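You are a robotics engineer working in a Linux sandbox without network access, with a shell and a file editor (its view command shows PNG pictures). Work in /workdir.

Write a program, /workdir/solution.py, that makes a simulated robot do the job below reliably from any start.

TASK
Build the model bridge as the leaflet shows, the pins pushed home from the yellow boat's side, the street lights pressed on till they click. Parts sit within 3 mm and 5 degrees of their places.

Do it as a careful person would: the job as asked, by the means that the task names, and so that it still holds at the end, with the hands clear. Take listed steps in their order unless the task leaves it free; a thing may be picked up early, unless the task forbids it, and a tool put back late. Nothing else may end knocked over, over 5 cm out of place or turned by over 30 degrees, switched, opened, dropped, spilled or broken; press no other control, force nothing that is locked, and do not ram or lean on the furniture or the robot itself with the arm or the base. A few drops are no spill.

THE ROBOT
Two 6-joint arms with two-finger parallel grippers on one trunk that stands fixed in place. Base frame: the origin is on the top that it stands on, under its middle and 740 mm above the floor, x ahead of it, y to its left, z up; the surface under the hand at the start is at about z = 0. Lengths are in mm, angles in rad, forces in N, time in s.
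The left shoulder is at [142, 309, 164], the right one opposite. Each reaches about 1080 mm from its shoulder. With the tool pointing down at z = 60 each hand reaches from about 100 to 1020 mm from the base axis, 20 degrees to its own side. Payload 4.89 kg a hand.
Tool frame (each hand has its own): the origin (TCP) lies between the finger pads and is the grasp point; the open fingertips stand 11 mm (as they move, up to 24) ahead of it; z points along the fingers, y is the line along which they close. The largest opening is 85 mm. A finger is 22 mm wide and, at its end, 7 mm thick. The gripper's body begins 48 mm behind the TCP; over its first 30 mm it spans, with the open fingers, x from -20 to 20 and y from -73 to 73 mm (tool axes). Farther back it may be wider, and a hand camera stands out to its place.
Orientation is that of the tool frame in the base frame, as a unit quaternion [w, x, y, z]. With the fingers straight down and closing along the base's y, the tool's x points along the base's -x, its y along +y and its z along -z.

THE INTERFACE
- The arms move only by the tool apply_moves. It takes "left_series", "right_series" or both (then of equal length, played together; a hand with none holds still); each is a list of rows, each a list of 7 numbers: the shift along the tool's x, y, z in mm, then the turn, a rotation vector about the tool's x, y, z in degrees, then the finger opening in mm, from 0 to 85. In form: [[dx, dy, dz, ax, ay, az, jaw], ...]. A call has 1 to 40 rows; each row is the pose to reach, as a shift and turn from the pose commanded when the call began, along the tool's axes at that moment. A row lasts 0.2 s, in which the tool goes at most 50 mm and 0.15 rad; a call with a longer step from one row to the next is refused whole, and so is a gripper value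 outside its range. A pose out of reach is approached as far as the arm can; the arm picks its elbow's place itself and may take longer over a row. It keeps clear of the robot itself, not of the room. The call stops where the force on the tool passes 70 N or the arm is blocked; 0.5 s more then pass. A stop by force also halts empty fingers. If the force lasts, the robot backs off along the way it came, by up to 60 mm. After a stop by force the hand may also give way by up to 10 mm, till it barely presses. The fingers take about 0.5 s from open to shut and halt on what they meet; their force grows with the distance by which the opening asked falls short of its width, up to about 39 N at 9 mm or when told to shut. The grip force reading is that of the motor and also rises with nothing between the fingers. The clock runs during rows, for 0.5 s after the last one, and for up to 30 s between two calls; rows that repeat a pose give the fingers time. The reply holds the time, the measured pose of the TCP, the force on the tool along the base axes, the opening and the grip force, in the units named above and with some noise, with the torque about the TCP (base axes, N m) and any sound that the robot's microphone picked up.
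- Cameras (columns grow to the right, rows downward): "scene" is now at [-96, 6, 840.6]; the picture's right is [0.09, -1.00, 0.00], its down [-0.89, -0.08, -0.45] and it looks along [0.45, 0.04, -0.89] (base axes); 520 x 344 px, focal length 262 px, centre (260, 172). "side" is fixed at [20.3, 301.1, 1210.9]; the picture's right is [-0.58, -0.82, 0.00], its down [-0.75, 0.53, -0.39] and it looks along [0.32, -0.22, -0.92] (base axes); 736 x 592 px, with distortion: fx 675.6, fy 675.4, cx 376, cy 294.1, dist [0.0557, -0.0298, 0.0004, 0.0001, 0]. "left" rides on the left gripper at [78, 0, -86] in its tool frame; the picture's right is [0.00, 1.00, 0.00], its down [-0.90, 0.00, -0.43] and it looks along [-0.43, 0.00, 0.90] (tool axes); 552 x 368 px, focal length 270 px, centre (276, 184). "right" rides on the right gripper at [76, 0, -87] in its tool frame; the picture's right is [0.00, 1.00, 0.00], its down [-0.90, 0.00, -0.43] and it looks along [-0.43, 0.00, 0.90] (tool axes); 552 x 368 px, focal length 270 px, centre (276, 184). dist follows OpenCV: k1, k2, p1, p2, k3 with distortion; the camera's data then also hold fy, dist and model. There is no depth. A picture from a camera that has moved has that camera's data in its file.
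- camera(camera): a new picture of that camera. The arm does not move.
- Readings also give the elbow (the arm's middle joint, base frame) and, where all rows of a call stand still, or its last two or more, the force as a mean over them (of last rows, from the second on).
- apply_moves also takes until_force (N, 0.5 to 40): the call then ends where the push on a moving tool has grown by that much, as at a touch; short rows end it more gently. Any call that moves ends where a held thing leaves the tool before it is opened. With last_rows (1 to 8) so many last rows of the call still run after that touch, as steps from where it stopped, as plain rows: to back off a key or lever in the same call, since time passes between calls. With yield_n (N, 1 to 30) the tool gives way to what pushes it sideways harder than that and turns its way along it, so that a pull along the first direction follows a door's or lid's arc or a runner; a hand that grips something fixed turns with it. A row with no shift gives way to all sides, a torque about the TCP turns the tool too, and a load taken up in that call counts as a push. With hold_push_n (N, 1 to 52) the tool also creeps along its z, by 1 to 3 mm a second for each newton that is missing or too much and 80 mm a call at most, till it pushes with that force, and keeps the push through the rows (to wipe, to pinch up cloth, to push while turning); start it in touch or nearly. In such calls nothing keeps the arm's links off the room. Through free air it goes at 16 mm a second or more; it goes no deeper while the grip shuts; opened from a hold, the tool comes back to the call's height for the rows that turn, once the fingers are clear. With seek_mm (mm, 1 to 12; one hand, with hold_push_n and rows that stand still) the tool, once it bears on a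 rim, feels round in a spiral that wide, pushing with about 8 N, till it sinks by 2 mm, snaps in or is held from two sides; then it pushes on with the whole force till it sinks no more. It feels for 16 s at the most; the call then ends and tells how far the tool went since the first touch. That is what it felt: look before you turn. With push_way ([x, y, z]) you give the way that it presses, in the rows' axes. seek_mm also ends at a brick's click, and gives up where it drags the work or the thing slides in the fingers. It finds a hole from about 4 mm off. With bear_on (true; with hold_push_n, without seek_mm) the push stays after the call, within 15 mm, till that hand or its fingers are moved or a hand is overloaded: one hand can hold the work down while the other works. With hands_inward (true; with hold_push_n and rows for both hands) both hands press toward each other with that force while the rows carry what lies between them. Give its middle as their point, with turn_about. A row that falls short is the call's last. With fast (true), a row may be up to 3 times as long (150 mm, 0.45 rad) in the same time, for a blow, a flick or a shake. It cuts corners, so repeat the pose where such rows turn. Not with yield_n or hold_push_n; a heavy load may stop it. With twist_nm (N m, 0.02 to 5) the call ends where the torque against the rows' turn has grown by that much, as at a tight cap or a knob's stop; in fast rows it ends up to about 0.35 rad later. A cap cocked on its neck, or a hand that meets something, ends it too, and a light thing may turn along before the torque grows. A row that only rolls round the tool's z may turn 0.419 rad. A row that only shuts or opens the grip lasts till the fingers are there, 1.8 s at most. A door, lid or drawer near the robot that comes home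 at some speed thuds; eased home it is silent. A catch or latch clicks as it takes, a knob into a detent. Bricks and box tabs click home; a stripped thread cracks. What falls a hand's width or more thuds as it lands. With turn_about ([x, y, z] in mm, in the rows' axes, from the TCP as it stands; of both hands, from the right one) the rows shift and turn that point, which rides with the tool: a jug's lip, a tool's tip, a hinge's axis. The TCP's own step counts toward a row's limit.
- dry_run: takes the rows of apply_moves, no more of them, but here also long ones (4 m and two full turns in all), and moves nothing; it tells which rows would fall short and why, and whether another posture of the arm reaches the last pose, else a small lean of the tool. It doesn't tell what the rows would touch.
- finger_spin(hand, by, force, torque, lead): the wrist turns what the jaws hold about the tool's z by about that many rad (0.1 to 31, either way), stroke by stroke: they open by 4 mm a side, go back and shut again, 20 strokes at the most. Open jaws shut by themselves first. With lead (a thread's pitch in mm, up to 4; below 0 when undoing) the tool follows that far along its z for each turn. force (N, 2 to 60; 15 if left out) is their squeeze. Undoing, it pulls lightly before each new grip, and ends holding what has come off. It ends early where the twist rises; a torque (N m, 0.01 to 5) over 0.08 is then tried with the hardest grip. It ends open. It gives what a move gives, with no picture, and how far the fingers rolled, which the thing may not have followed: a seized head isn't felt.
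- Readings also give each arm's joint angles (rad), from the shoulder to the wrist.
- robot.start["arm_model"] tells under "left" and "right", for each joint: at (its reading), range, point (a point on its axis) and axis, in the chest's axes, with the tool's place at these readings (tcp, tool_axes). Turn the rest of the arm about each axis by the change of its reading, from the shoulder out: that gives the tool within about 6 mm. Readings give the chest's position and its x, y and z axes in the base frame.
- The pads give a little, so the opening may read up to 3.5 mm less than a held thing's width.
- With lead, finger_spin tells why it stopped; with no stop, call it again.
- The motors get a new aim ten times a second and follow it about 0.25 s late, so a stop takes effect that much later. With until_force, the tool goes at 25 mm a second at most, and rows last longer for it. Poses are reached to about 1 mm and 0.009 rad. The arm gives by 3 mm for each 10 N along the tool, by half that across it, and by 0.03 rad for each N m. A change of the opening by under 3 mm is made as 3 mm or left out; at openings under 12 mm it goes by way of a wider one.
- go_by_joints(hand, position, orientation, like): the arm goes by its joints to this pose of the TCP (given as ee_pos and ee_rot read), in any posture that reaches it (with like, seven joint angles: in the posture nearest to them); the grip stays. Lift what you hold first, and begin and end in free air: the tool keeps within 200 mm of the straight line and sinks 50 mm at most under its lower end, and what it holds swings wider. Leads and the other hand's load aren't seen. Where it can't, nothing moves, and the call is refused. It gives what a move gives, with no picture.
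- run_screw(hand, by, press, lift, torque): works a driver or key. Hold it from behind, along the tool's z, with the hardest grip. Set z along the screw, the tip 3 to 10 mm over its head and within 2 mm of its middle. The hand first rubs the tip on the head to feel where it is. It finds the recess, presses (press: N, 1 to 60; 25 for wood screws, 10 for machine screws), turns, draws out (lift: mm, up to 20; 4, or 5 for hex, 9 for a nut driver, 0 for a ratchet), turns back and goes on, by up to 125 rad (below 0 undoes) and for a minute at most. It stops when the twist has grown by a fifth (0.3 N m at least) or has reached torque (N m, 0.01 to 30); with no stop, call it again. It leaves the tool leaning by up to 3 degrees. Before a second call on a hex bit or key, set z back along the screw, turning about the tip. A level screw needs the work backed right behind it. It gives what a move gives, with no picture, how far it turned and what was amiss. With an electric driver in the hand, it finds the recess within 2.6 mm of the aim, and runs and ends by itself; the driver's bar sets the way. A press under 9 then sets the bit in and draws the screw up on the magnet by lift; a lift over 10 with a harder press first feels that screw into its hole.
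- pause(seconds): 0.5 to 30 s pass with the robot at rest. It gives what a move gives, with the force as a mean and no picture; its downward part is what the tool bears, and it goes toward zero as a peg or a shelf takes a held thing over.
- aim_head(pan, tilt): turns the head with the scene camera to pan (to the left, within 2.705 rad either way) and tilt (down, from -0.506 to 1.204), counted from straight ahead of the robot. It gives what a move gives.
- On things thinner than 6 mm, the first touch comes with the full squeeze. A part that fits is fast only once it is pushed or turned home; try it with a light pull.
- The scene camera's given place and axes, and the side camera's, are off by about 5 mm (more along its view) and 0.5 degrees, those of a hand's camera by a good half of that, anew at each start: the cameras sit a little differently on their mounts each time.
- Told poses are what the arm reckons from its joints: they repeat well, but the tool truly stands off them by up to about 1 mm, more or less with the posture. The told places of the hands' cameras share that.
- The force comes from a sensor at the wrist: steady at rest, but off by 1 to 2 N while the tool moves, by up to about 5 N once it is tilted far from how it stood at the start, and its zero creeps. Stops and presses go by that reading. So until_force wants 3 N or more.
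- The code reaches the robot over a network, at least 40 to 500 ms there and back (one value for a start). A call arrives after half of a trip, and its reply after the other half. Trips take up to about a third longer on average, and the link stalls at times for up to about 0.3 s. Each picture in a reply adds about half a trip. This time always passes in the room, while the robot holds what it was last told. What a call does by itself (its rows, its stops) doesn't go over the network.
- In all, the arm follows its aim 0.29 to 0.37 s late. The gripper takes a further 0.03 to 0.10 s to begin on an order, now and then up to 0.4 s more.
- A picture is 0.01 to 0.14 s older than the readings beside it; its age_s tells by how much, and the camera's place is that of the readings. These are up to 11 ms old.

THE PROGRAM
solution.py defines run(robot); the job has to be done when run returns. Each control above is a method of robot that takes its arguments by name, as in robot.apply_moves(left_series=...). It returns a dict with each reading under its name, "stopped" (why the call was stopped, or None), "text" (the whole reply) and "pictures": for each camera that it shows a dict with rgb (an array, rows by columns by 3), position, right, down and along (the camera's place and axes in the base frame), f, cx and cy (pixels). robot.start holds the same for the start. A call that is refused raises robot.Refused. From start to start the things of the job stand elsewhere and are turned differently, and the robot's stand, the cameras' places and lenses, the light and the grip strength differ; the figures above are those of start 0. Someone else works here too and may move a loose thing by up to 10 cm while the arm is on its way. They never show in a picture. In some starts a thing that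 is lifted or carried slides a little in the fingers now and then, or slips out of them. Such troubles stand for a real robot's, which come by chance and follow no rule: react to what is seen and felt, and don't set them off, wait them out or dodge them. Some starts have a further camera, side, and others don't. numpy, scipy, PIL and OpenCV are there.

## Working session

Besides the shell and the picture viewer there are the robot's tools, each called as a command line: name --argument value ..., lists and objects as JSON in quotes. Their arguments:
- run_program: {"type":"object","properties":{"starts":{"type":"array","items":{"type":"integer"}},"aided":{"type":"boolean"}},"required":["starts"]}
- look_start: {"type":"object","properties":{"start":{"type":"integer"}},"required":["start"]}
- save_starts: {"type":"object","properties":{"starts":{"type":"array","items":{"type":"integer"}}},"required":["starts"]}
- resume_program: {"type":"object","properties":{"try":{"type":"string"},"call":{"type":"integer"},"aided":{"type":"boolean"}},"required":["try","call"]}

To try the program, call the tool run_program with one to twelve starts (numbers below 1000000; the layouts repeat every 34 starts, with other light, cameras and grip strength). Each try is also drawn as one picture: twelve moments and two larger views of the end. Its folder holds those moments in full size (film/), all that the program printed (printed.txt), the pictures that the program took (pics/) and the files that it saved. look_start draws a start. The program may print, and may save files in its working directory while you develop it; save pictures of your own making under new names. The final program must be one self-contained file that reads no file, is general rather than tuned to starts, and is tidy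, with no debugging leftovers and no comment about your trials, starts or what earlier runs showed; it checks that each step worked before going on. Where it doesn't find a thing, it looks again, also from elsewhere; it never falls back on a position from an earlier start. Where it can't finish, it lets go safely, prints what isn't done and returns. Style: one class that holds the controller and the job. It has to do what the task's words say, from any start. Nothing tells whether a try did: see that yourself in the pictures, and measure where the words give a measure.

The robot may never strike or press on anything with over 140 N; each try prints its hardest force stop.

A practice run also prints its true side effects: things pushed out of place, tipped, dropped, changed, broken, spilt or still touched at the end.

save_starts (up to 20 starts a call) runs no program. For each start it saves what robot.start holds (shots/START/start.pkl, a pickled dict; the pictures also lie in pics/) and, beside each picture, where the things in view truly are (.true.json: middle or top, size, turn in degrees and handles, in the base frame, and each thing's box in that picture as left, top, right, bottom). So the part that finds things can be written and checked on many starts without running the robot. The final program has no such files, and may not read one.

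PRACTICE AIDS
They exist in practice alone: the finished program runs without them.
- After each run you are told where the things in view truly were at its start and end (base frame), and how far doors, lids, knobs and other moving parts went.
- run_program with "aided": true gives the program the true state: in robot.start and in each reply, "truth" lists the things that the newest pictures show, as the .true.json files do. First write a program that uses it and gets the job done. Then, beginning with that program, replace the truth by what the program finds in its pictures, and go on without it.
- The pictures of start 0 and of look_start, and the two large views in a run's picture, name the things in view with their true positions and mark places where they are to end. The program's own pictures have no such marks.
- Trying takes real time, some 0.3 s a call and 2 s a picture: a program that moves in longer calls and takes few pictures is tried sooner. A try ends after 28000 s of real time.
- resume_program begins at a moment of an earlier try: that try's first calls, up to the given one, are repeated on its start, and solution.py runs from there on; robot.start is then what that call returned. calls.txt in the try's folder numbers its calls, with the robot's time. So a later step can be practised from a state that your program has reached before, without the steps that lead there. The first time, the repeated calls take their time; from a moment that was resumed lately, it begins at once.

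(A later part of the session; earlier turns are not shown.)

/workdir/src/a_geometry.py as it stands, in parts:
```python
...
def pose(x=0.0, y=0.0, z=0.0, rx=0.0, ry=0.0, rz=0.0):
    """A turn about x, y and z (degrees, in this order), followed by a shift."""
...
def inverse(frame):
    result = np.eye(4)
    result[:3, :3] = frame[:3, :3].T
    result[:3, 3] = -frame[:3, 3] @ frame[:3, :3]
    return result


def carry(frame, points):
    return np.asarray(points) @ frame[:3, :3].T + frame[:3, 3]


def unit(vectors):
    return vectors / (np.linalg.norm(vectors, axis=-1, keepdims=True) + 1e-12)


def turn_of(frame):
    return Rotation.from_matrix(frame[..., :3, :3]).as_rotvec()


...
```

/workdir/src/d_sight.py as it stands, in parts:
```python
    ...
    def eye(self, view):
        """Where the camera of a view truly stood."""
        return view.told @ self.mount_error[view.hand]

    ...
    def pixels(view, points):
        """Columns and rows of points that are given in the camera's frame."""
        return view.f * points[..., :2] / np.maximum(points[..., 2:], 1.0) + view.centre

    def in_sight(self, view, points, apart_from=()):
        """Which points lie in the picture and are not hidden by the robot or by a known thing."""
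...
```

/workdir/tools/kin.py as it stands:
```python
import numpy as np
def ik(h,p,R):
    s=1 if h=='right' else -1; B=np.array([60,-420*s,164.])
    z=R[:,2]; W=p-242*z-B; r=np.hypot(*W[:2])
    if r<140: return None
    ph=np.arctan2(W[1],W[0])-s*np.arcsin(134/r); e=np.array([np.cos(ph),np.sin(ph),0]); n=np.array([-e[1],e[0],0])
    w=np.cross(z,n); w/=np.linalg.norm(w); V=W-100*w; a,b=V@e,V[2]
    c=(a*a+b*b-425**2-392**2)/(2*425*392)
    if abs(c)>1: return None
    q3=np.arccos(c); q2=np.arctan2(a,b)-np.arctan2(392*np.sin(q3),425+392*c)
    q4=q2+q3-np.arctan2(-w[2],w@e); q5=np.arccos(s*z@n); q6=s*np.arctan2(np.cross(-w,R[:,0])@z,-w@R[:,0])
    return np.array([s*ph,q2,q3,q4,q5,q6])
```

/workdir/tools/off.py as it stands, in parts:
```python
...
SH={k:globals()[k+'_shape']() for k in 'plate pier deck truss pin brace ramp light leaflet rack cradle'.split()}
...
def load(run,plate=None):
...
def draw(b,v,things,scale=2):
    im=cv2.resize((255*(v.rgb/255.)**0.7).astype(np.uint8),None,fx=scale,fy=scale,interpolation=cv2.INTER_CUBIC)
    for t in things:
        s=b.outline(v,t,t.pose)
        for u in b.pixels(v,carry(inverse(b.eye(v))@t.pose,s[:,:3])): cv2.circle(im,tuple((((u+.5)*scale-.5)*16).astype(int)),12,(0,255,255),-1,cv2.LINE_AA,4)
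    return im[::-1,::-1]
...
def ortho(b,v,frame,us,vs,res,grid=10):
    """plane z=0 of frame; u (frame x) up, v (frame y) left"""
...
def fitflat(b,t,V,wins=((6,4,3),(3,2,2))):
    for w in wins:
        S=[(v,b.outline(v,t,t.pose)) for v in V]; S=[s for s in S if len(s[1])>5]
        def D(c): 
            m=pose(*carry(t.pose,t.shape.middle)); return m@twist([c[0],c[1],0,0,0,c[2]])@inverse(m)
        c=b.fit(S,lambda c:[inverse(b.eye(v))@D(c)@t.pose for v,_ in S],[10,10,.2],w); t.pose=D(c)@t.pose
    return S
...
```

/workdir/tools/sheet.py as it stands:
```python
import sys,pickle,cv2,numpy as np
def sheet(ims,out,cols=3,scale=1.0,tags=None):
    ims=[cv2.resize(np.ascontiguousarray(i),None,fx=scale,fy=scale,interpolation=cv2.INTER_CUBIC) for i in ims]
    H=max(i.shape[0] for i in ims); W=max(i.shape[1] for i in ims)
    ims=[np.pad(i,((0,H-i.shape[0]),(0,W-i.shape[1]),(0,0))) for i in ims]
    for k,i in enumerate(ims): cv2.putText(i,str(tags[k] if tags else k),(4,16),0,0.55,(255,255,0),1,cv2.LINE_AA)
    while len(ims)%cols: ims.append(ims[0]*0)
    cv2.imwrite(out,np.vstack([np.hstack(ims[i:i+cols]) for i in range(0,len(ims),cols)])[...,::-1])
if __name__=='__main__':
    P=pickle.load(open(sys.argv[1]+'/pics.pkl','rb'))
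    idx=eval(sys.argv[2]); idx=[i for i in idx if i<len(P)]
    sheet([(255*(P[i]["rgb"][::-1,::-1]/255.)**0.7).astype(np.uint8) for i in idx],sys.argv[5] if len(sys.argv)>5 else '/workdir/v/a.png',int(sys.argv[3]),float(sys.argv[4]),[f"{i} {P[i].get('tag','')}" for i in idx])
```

View /workdir/v/a.png

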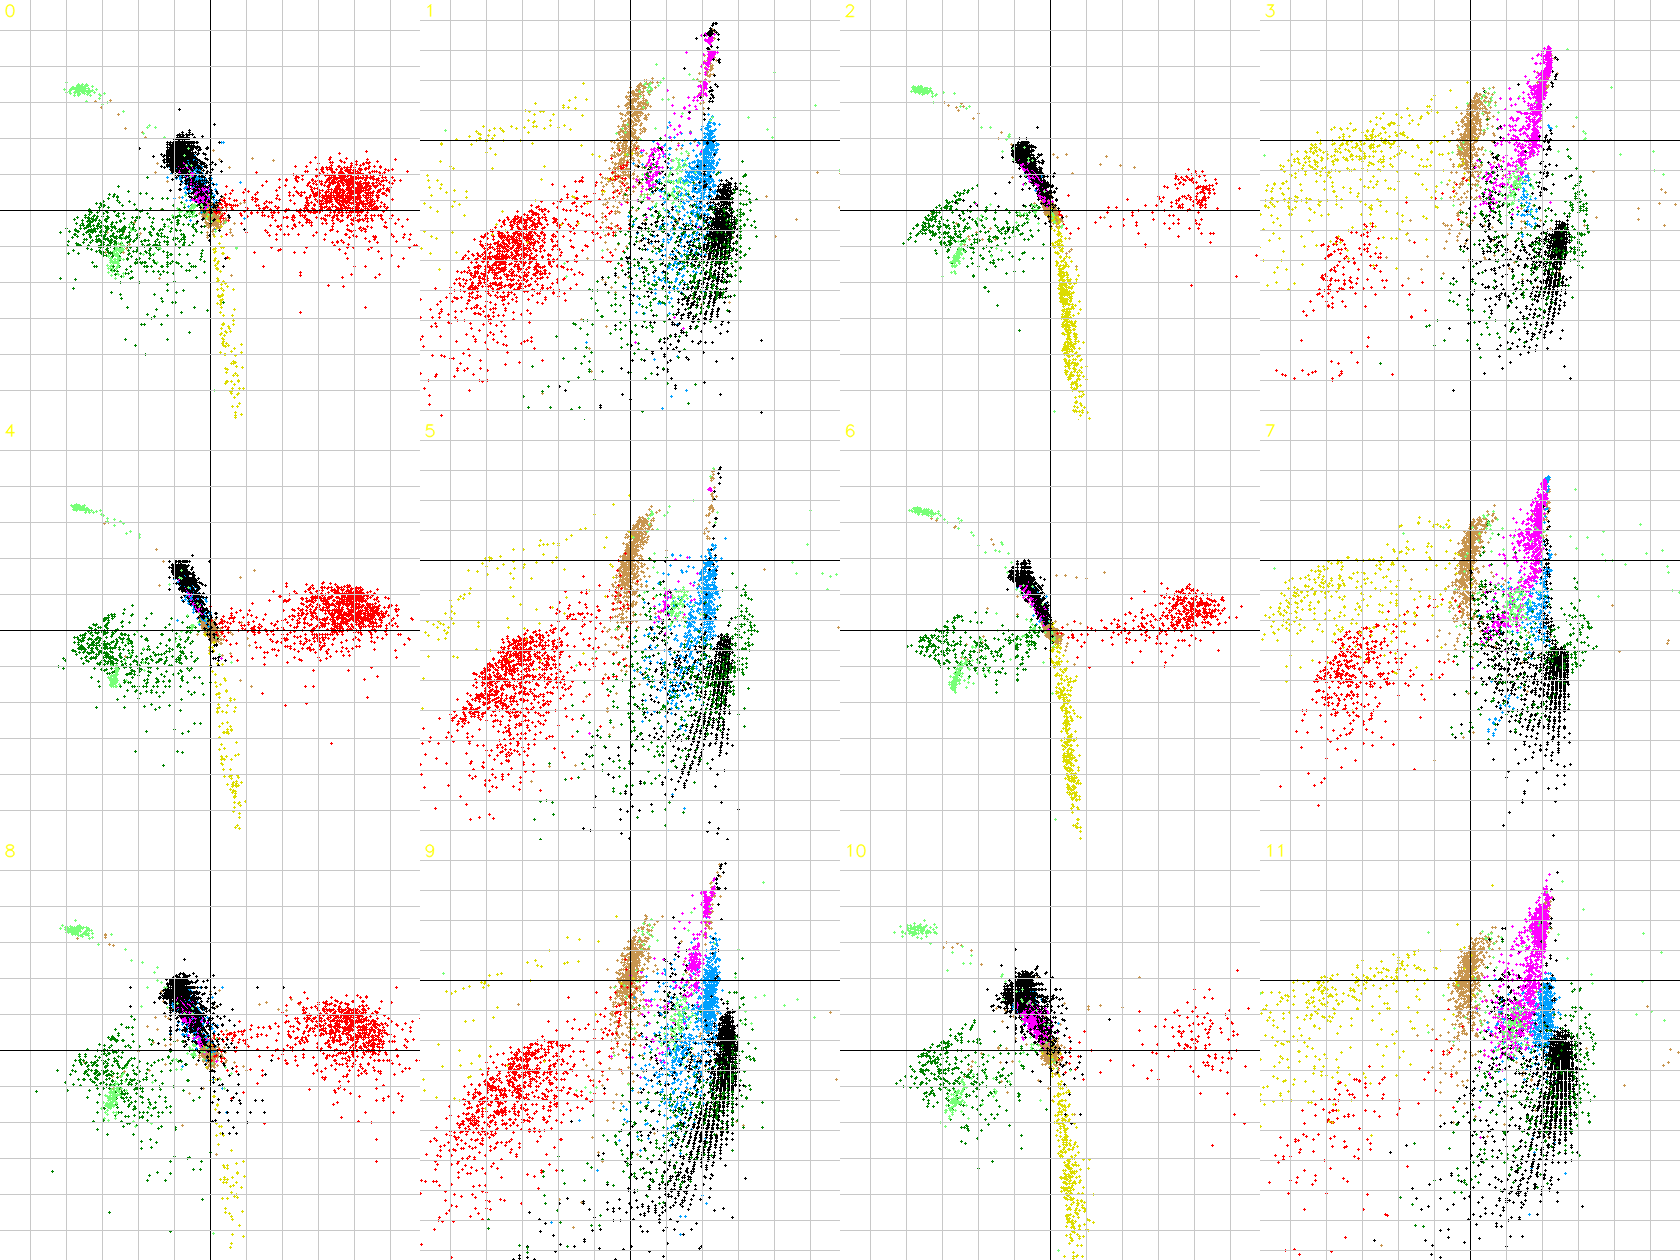

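```bash
cd /workdir; cat tools/cam.py | head -40; python - <<'E'
exec(open('tools/off.py').read())
import json
def ray(name,u):
    d=json.load(open(f'start0/pics/000_{name}.json')); 
    K=np.array([[d['f'],0,d['cx']],[0,d.get('fy',d['f']),d['cy']],[0,0,1]]); p=cv2.undistortPoints(np.array([[u]],float),K,np.array(d.get('dist',[0]*5),float))[0,0]
    return np.array(d['position']),unit(p[0]*np.array(d['right'])+p[1]*np.array(d['down'])+np.array(d['along']))
def tri(R):
    A=sum(np.eye(3)-np.outer(d,d) for o,d in R); return np.linalg.solve(A,sum((np.eye(3)-np.outer(d,d))@o for o,d in R))
for s,c in (((164,182),(214,34)),((381,74),(339,43)),((238,313),(222,119))): print(tri([ray('side',s),ray('scene',c)]))
b,V=load('runs/009_start0',(315,15)); print(b.plate.pose[:3,3])
sheet([ortho(b,V[i],pose(),(500,800),ys,.7,20) for i,ys in ((1,(100,400)),(3,(100,400)),(9,(-350,-50)),(11,(-350,-50)),(6,(-350,-50)),(4,(100,400)),(0,(100,400)),(12,(-350,-50)))],'v/a.png',4)
E
```

```text
import numpy as np, cv2
def project(p,X):
    X=np.asarray(X,float)-np.asarray(p['position'])
    z=X@np.asarray(p['along']); x=X@np.asarray(p['right'])/z; y=X@np.asarray(p['down'])/z
    if 'dist' in p:
        k1,k2,p1,p2,k3=p['dist']; r2=x*x+y*y; k=1+k1*r2+k2*r2*r2+k3*r2**3
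        x,y=x*k+2*p1*x*y+p2*(r2+2*x*x), y*k+p1*(r2+2*y*y)+2*p2*x*y
    return np.stack([p['f']*x+p['cx'],p.get('fy',p['f'])*y+p['cy']],-1)
def ortho(p,x0=-100,x1=800,y0=-700,y1=700,res=2,z=0):
    xs=np.arange(x1,x0,-res); ys=np.arange(y1,y0,-res)
    X=np.stack(np.broadcast_arrays(xs[:,None],ys[None,:],z),-1)
    uv=project(p,X).astype(np.float32)-0.5
    return cv2.remap(p['rgb'],uv[...,0],uv[...,1],cv2.INTER_CUBIC)
[717.02 239.88 248.38]
[ 687.23 -179.25  262.99]
[593.48 239.3  -68.25]
[315.49  14.93   0.  ]
```

View /workdir/v/a.png

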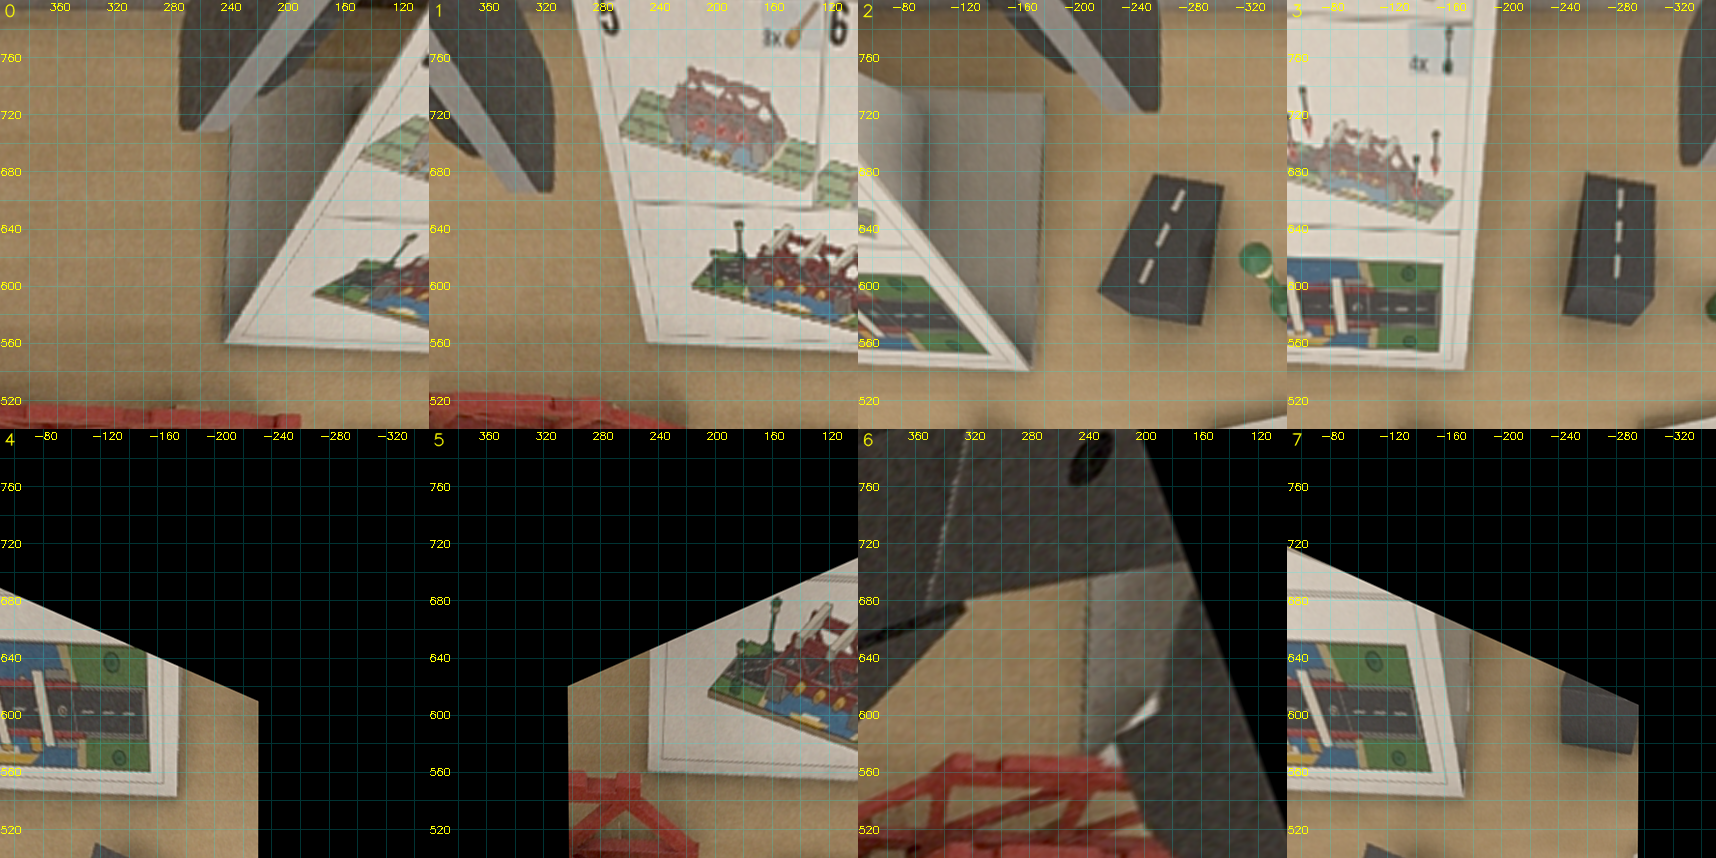

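```bash
cd /workdir; python - <<'E'
exec(open('tools/off.py').read())
b,V=load('runs/004_start0',(315,15))
F=pickle.load(open('runs/009_start0/fitted.pkl','rb'))
b.true=[Record(kind=k,shape=SH[k],pose=p,hand=None) for k,p in F]; b.things+=b.true
for t in b.true:
    p0=t.pose.copy(); fitflat(b,t,V); print(t.kind,p0[:3,3],t.pose[:2,3]-p0[:2,3],np.degrees(turn_of(t.pose@inverse(p0)))[2].round(1))
T=[t.pose for t in b.true if t.kind=='truss']; R=T[0].copy(); R[:3,3]=(T[0][:3,3]+T[1][:3,3])/2; R[2,3]=0; print((inverse(T[0])@T[1])[:3,3])
sheet([ortho(b,V[14],R@pose(z=z),(-70,70),(-90,90),.3) for z in (0,24)]+[ortho(b,V[13],R@pose(x=x,ry=-90),(-20,100),(-90,90),.3) for x in (50*np.sign(-R[0,0]),)]+[ortho(b,V[i],pose(z=z),(250,380),(-400,-230),.3) for i,z in ((27,14),(27,0),(23,14))],'v/a.png',3)
def crop(i,kind,r=100,sc=3):
    v=V[i]; c=[(np.linalg.norm(b.pixels(v,carry(inverse(b.eye(v))@t.pose,t.shape.middle))-v.centre),k) for k,t in enumerate(b.true) if t.kind==kind]
    t=b.true[min(c)[1]]; im=draw(b,v,b.true,sc)[::-1,::-1]; u=(b.pixels(v,carry(inverse(b.eye(v))@t.pose,t.shape.middle))*sc).astype(int)
    return im[max(0,u[1]-70*sc):u[1]+70*sc,max(0,u[0]-r*sc):u[0]+r*sc][::-1,::-1]
sheet([crop(23,'pin'),crop(24,'brace'),crop(25,'ramp'),crop(26,'light'),crop(17,'pier'),crop(13,'truss')],'v/b.png',3)
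E
```

```text
pier [171.64 295.27   0.  ] [-0.38 -0.4 ] 0.5
pier [356.91 525.77   0.  ] [-0.42 -0.25] -0.3
deck [452.84  52.83   0.  ] [-0.18 -0.1 ] -0.1
truss [494.43 338.22   8.  ] [-0.01 -0.21] 0.0
truss [446.62 340.13   8.  ] [ 0.03 -0.2 ] -0.0
pin [ 178.59 -127.31    8.85] [-0.2  -0.11] -0.2
pin [ 396.37 -267.18    8.85] [-0.29  0.2 ] -0.3
pin [ 310.23 -430.42    8.85] [-0.31 -0.23] 0.6
brace [ 134.95 -220.1     0.  ] [-0.11  0.67] 0.1
brace [ 495.44 -334.5     0.  ] [ 0.01 -0.09] -0.0
brace [ 619.13 -453.35    0.  ] [-0.6   0.15] -0.6
ramp [ 450.01 -165.77    0.  ] [-0.09  0.14] -0.2
ramp [ 625.2  -274.33    0.  ] [-0.3   0.53] 0.6
light [357.37 345.11   0.  ] [-0.11 -0.13] -3.2
light [293.54 318.63   0.  ] [-0.19 -0.87] -1.8
light [ 447.25 -461.08    0.  ] [-0.38 -0.11] -1.2
[-47.81   0.05   0.  ]
```

View /workdir/v/a.png

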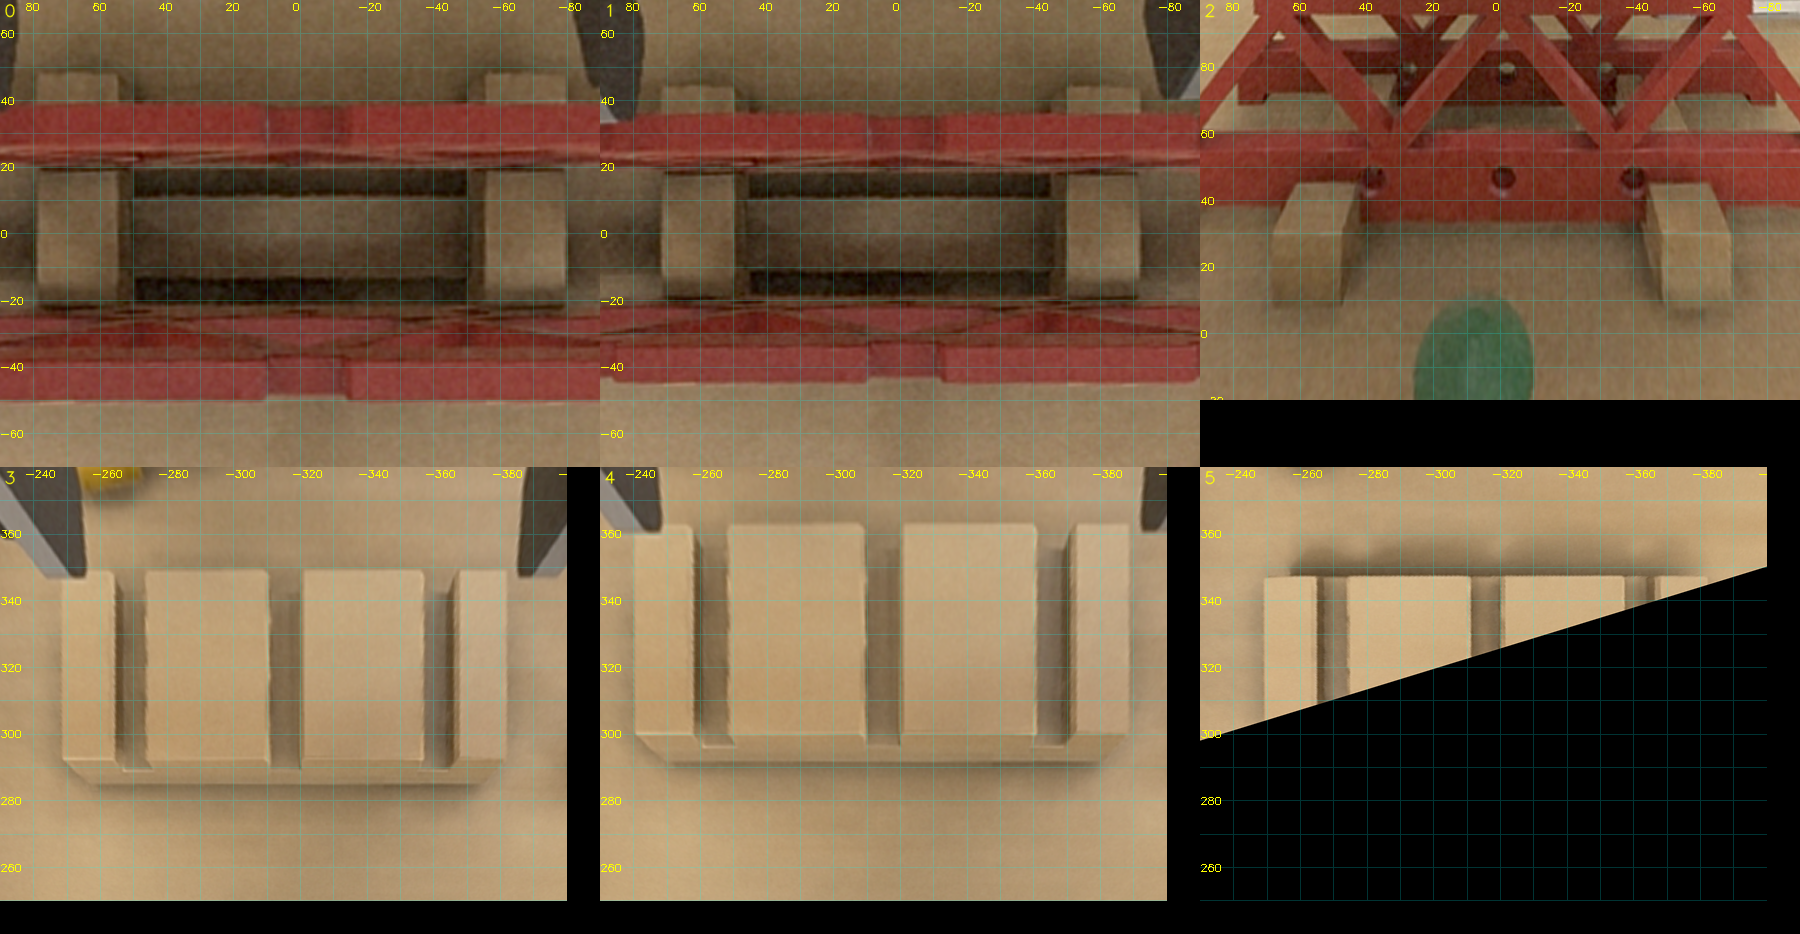

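View /workdir/v/b.png

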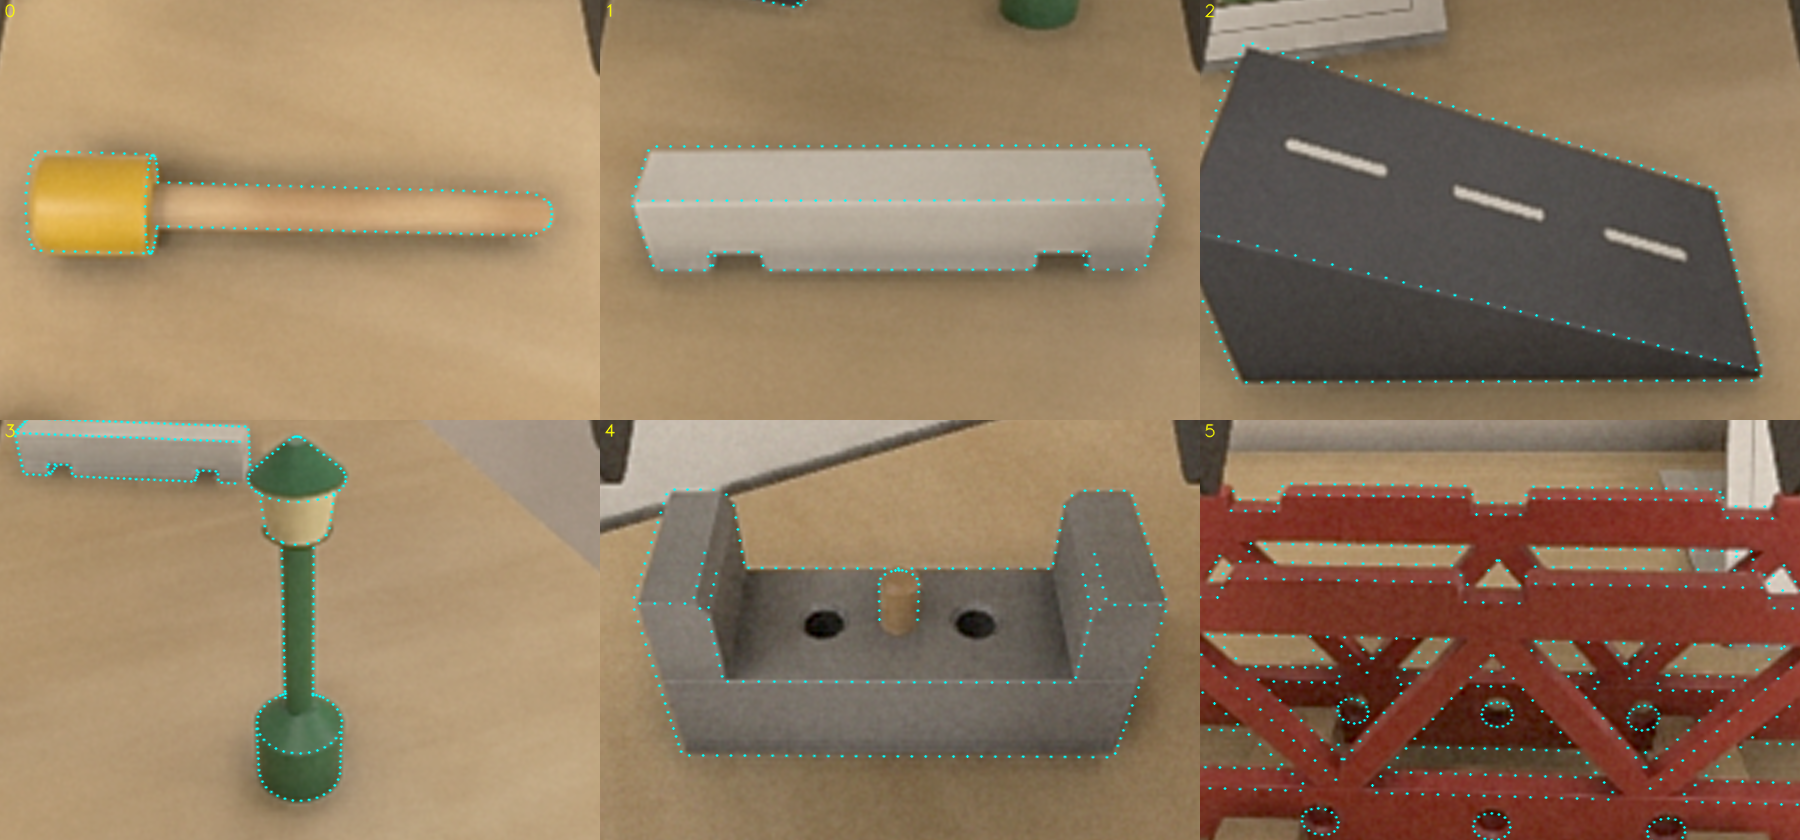

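```bash
cd /workdir; python - <<'E'
exec(open('tools/off.py').read())
def classes(image,wood):
    tone=np.log((cv2.GaussianBlur(image,(0,0),0.8)+8)/(wood+8))
    red,blue,light=tone[...,0]-tone[...,1],tone[...,2]-tone[...,1],tone.mean(2)
    off=abs(red+0.45*blue)
    plain=(off<0.14)&(blue-red>0.13)&(blue<0.5)
    wooden=(off<0.1)&(abs(blue-red)<0.13)
    g=image[...,1].astype(np.uint8); dark=cv2.GaussianBlur(image[...,1],(0,0),0.8)<0.88*cv2.medianBlur(g,21)
    return dict(wood=wooden,shade=(off<0.14)&(abs(blue-red+.05)<0.2)&dark,black=plain&(light<-0.3),grey=plain&(light>-0.3)&(light<0.2),white=plain&(light>0.2),red=(red>0.3),yellow=(blue<-0.25)&(red>-0.08)&(red<0.3),
      blue=(blue>0.5)&(red<-0.4),grass=(red<-0.25)&(blue<0.2),green=(red<-0.2)&(blue<0.2)&(light<-0.25+1.0*blue+0.1))
C=dict(wood=(200,160,100),shade=(140,70,20),black=(0,0,0),grey=(128,128,128),white=(255,255,255),red=(255,0,0),yellow=(255,255,0),blue=(0,90,255),grass=(120,255,120),green=(0,110,0))
ims=[]
for r,I in (('runs/009_start14',(0,2,3,10,12,13,15)),('runs/009_start31',(0,10,11,15)),('runs/004_start0',(5,9,13,16,26))):
    b,V=load(r); G=np.array([(x,y,0) for x in range(50,650,15) for y in range(-450,450,15)],float); wood={}
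    for h in HANDS:
        W=np.vstack([v.image[tuple(b.pixels(v,carry(inverse(b.eye(v)),G[b.in_sight(v,G)])).round().astype(int).T[::-1])] for v in V if v.hand==h])
        hue=np.diff(np.log(W+8),axis=1); k=np.linalg.norm(hue-np.median(hue,0),axis=1)<.08; wood[h]=np.median(W[k],0); print(wood[h],k.mean())
    for i in I:
        im=np.full(V[i].rgb.shape,(255,0,255),np.uint8)
        for k,m in classes(V[i].image,wood[V[i].hand]).items(): im[m]=C[k]
        ims.append(im[::-1,::-1])
sheet(ims,'v/a.png',4,.8)
import glob
S=[pickle.load(open(f'shots/{i}/start.pkl','rb')) for i in range(0,40,4)]
print([(s['chest position'],np.round(s['arm_model']['left']['joints'][0]['point']) if 'joints' in s['arm_model']['left'] else list(s['arm_model']['left'])) for s in S])
E
```

```text
[121.  97.  66.] 0.5549927641099855
[113.  91.  63.] 0.5645712937846444
[133. 104.  69.] 0.5939840684817501
[129. 106.  72.] 0.5884647204822125
[144. 113.  75.] 0.40638361340359946
[152. 120.  80.] 0.560982617440023
[([0.1, 0.1, 164.1], ['at', 'range', 'point', 'axis', 'slides', 'tcp', 'tool_axes']), ([0.1, -0.1, 163.9], ['at', 'range', 'point', 'axis', 'slides', 'tcp', 'tool_axes']), ([0.0, 0.0, 164.0], ['at', 'range', 'point', 'axis', 'slides', 'tcp', 'tool_axes']), ([0.1, -0.0, 164.2], ['at', 'range', 'point', 'axis', 'slides', 'tcp', 'tool_axes']), ([0.0, 0.1, 163.9], ['at', 'range', 'point', 'axis', 'slides', 'tcp', 'tool_axes']), ([-0.0, 0.1, 164.2], ['at', 'range', 'point', 'axis', 'slides', 'tcp', 'tool_axes']), ([-0.1, 0.1, 164.0], ['at', 'range', 'point', 'axis', 'slides', 'tcp', 'tool_axes']), ([-0.4, 0.1, 164.0], ['at', 'range', 'point', 'axis', 'slides', 'tcp', 'tool_axes']), ([-0.1, -0.1, 164.0], ['at', 'range', 'point', 'axis', 'slides', 'tcp', 'tool_axes']), ([-0.1, -0.0, 164.1], ['at',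 'range', 'point', 'axis', 'slides', 'tcp', 'tool_axes'])]
```

View /workdir/v/a.png

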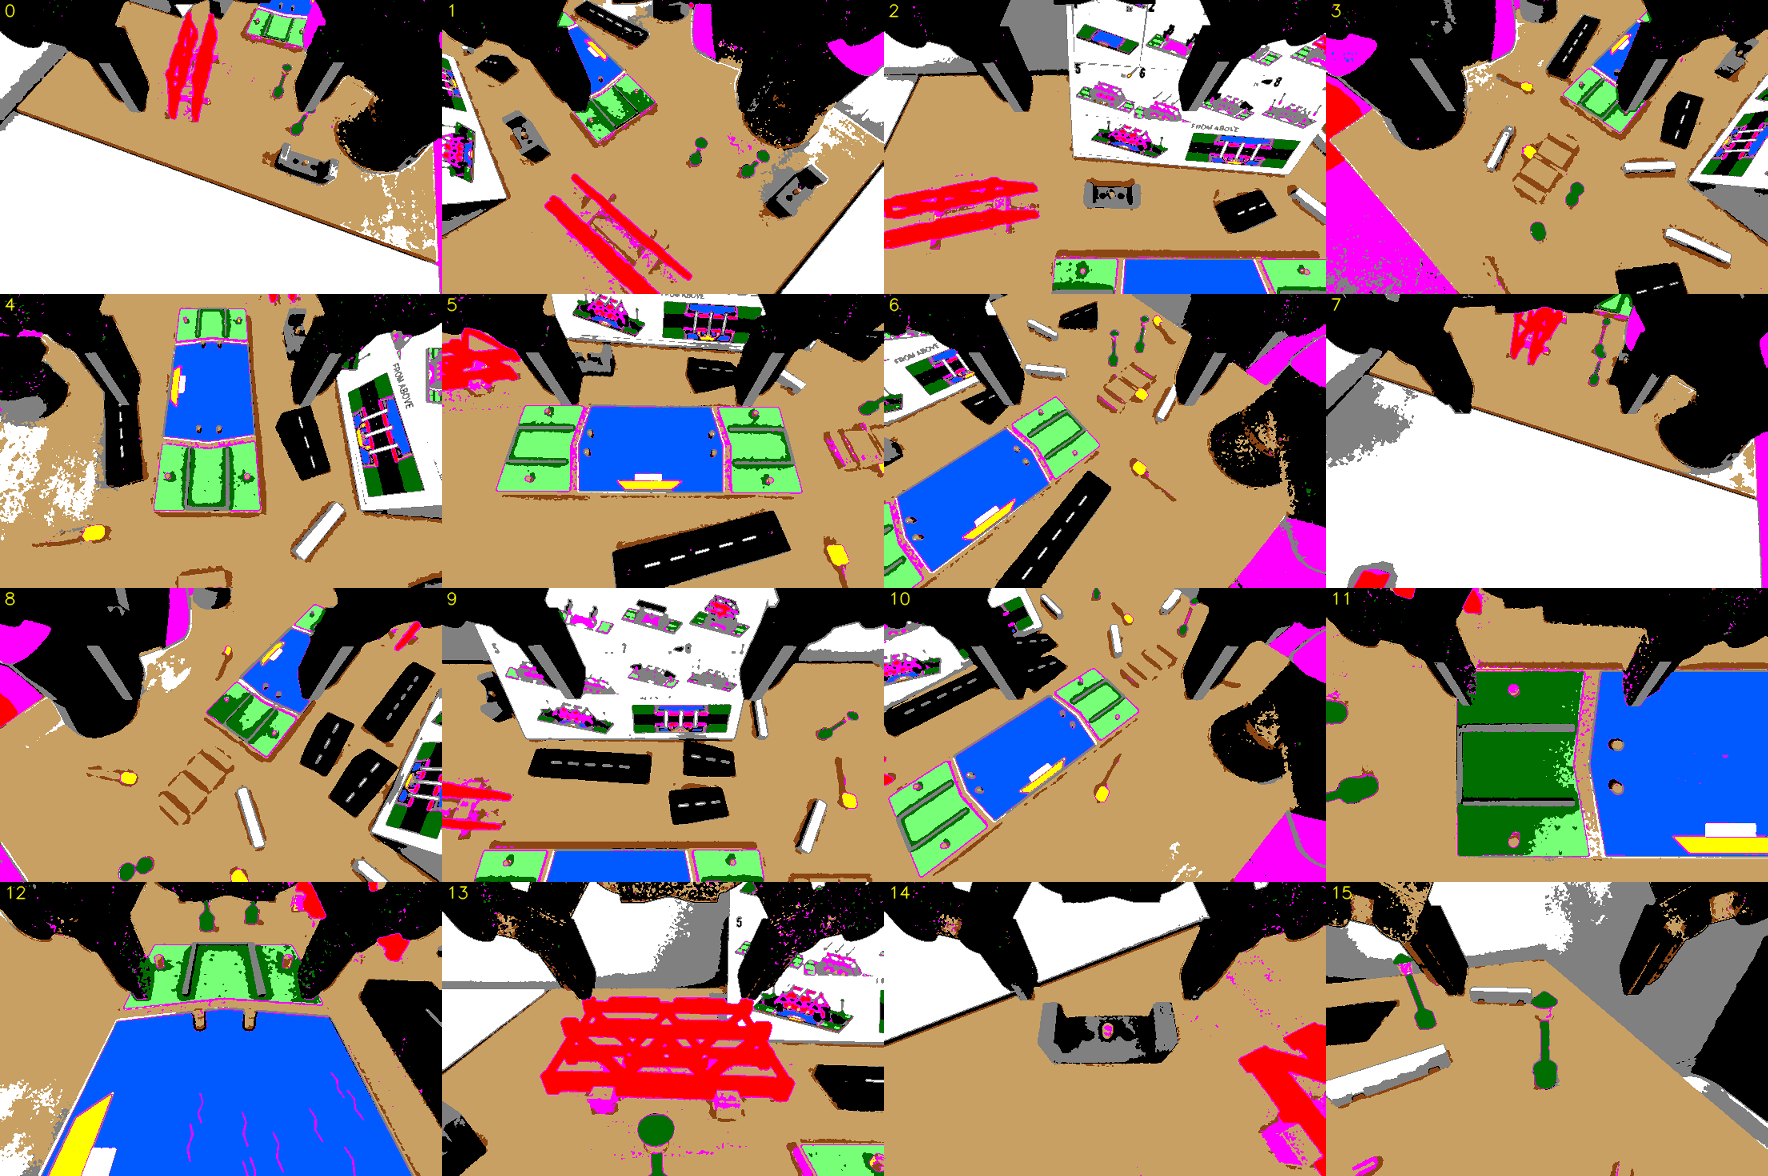

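```bash
cd /workdir; python - <<'E'
import pickle
s=pickle.load(open('shots/3/start.pkl','rb'))
print({k:v for k,v in s.items() if k.startswith('left')}); print({k:v for k,v in s['pictures']['left'].items() if k!='rgb'})
P=pickle.load(open('runs/009_start0/pics.pkl','rb')); print({k:v for k,v in P[2].items() if k not in('rgb','truth')})
E
head -c 1500 runs/009_start0/printed.txt; grep -v '^ *$' runs/007_start0/printed.txt | cut -c1-220 | sed -n 1,48p
```

```text
{'left_ee_pos': [375.2, 668.2, 382.0], 'left_ee_rot': [0.001, -0.001, 1.0, 0.001], 'left_wrist_force': [0.0, 0.0, 0.0], 'left_ft_torque': [0.0, 0.0, 0.0], 'left_finger_gap': 85.1, 'left_grip_force': 0.0, 'left_joint angles': [-1.007, -0.264, 0.0, 1.709, 1.445, 1.571, -1.007], 'left_elbow': [7.2, 321.9, 574.0]}
{'position': array([298.5, 668.2, 469.5]), 'right': array([-0.e+00,  1.e+00,  8.e-04]), 'down': array([ 9.021e-01, -4.000e-04,  4.316e-01]), 'along': array([ 4.315e-01,  8.000e-04, -9.021e-01]), 'f': 269.9, 'cx': 276.0, 'cy': 184.0, 'age_s': 0.038}
{'position': array([408.9, 459. , 387. ]), 'right': array([ 0.7707, -0.6372,  0.0042]), 'down': array([-0.5766, -0.6946,  0.4301]), 'along': array([-0.2712, -0.3339, -0.9028]), 'f': 269.9, 'cx': 276.0, 'cy': 184.0, 'age_s': 0.036, 'tag': '', 'tcp': (array([360.4, 399.1, 300. ]), array([[ 6.37229562e-01,  7.70666043e-01,  3.51222282e-03],
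       [ 7.70674039e-01, -6.37223565e-01, -2.76660010e-03],
       [ 1.05946391e-04,  4.46973831e-03, -9.99990005e-01]])), 'gap': 85.2, 'hand': 'left'}
0 [297.4  99.6 199.6] err [-2.6 -0.4 -0.4] F [0.0, -0.2, 0.4] gap 85.2 0.1 {}
1 [297.6  99.7 199.8] err [-2.4 -0.3 -0.2] F [-0.2, 0.9, 0.1] gap 85.2 0.1 {}
2 [297.2  99.3 199.7] err [-2.8 -0.7 -0.3] F [0.8, -0.2, 0.5] gap 85.2 0.0 {}
3 [297.3  99.7 199.9] err [-2.7 -0.3 -0.1] F [0.1, 0.3, 0.5] gap 85.2 0.1 {}
4 [297.2  99.4 199.4] err [-2.8 -0.6 -0.6] F [0.7, -0.1, 0.4] gap 85.2 0.0 {}
5 [297.5  99.5 199.7] err [-2.5 -0.5 -0.3] F [0.9, 0.7, -0.1] gap 85.2 0.0 {}
6 [297.8  99.5 199.2] err [-2.2 -0.5 -0.8] F [-0.3, 0.9, 0.7] gap 85.2 0.1 {}
8 [297.2  99.3 200. ] err [-2.8 -0.7  0. ] F [0.2, 0.7, 0.2] gap 85.2 0.0 {}
12 [297.3  99.8 199.9] err [-2.7 -0.2 -0.1] F [0.0, 0.6, 0.0] gap 85.2 0.1 {}
                                                                                                                                                                                                                                                                                                                                                                                                                                                                                                                                                                                                                                                                                                                                                                                                                                == pier [315.  110.   45.6]
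grip [356.8 525.8  29.8] err [-0.2 -0.2  0.2] F [-0.2, 0.3, 0.1] gap 32.0 38.7 {}
above [316.  110.   63.9] err [1.1 0.3 0.1] F [-0.1, 0.5, -0.6] gap 32.0 38.3 {}
    ['stopped in row 5 (left hand): touch']
   left [ 0.7  0.3 11.2]
push [315.5 110.1  55. ] err [-0.1  0.1  1. ] F [-0.2, 0.6, -1.0] gap 32.0 38.4 {}
   left [0.6 0.4 9.2]
[([172.0, 295.0, 24.0], -173.0, 0), ([315.0, 110.0, 40.0], -90.0, 0)]
== pier [307.2 -80.   45.1]
grip [172.7 287.2  29.7] err [-0.2 -0.1  0.6] F [-1.1, -0.8, -0.2] gap 32.0 38.2 {}
above [307.  -80.   64.2] err [-0.2 -0.3  0.5] F [1.1, 0.7, -0.7] gap 32.0 37.7 {}
    ['stopped in row 8 (left hand): touch']
   left [-0.1 -0.2  0.7]
push [307.2 -80.1  46.1] err [ 0.1 -0.2  2.7] F [0.9, 2.9, 7.2] gap 32.0 37.6 {}
   left [ 0.  -0.4  0.4]
[([315.0, -80.0, 40.0], 90.0, 0), ([315.0, 110.0, 40.0], -90.0, 0)]
== deck [315.   15.   66.1]
grip [452.9  53.2  24.7] err [-0.1  0.2  0.6] F [0.3, 0.3, 0.9] gap 50.0 38.2 {}
above [315.   14.9  85. ] err [ 0.1 -0.3  0.3] F [0.2, -0.4, -1.0] gap 50.0 38.4 {}
    ['stopped in row 8 (left hand): touch']
   left [ 0.1 -0.1 -0.2]
push [315.1  15.1  66.5] err [0.1 0.  3. ] F [-1.6, 2.0, 9.6] gap 50.0 38.7 {}
   left [ 0.2 -0.1 -0.2]
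[([315.0, 15.0, 51.0], -90.0, 0)]
== truss [345.   15.  123.5]
grip [494.1 338.3  94.2] err [-0.9  0.3 -0.3] F [0.3, -0.5, 0.4] gap 7.6 39.0 {}
above [343.8  15.3 151.7] err [-0.3  0.   0.5] F [0.2, 0.7, -0.8] gap 7.6 38.9 {}
    ['stopped in row 4 (left hand): touch']
   left [-0.4 -0.1 23.2]
push [343.9  15.3 143.2] err [ 0.2  0.1 -0.2] F [0.8, -0.1, -0.5] gap 7.6 38.5 {}
   left [-0.2  0.  20. ]
[([345.0, 15.0, 80.0], -90.0, 0), ([446.0, 340.0, 52.0], -92.0, 0)]
== truss [285.   15.  123.5]
grip [445.5 341.2  96. ] err [-1.5  1.2  1.5] F [0.6, -0.3, -0.4] gap 7.6 38.7 {}
above [284.   16.3 153.1] err [0.5 0.2 0.1] F [-0.1, -0.2, -0.8] gap 7.6 38.7 {}
    ['stopped in row 11 (left hand): touch']
   left [ 0.5 -0.1 -1.3]
push [284.2  16.  123.7] err [0.2 0.  3. ] F [1.6, 1.6, 7.8] gap 7.6 38.3 {}
   left [ 0.7 -0.1 -1.3]
[([344.0, 15.0, 80.0], -90.0, 0), ([285.0, 15.0, 80.0], -90.0, 0)]
== pin [258.1  15.   70.8]
grip [ 389.4 -245.2   29.7] err [-0.3 -0.1 -0.4] F [0.4, 0.1, -0.7] gap 18.0 39.2 {}
above [177.8  14.8  70.7] err [-0.3  0.1  0.2] F [0.4, -0.9, -0.1] gap 18.0 38.9 {}
   left [ 2.7 -0.2 -0.1]
push [263.6  14.6  70.8] err [-2.5 -0.1  0.3] F [-7.2, -1.1, 1.1] gap 18.0 38.5 {}
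   left [ 5.5 -0.1  0.3]
[([157.0, -111.0, 7.0], 54.0, 4), ([314.0, 15.0, 51.0], -90.0, 0), ([329.0, -449.0, 7.0], -136.0, 4)]
== brace [315.   15.  142.5]
```

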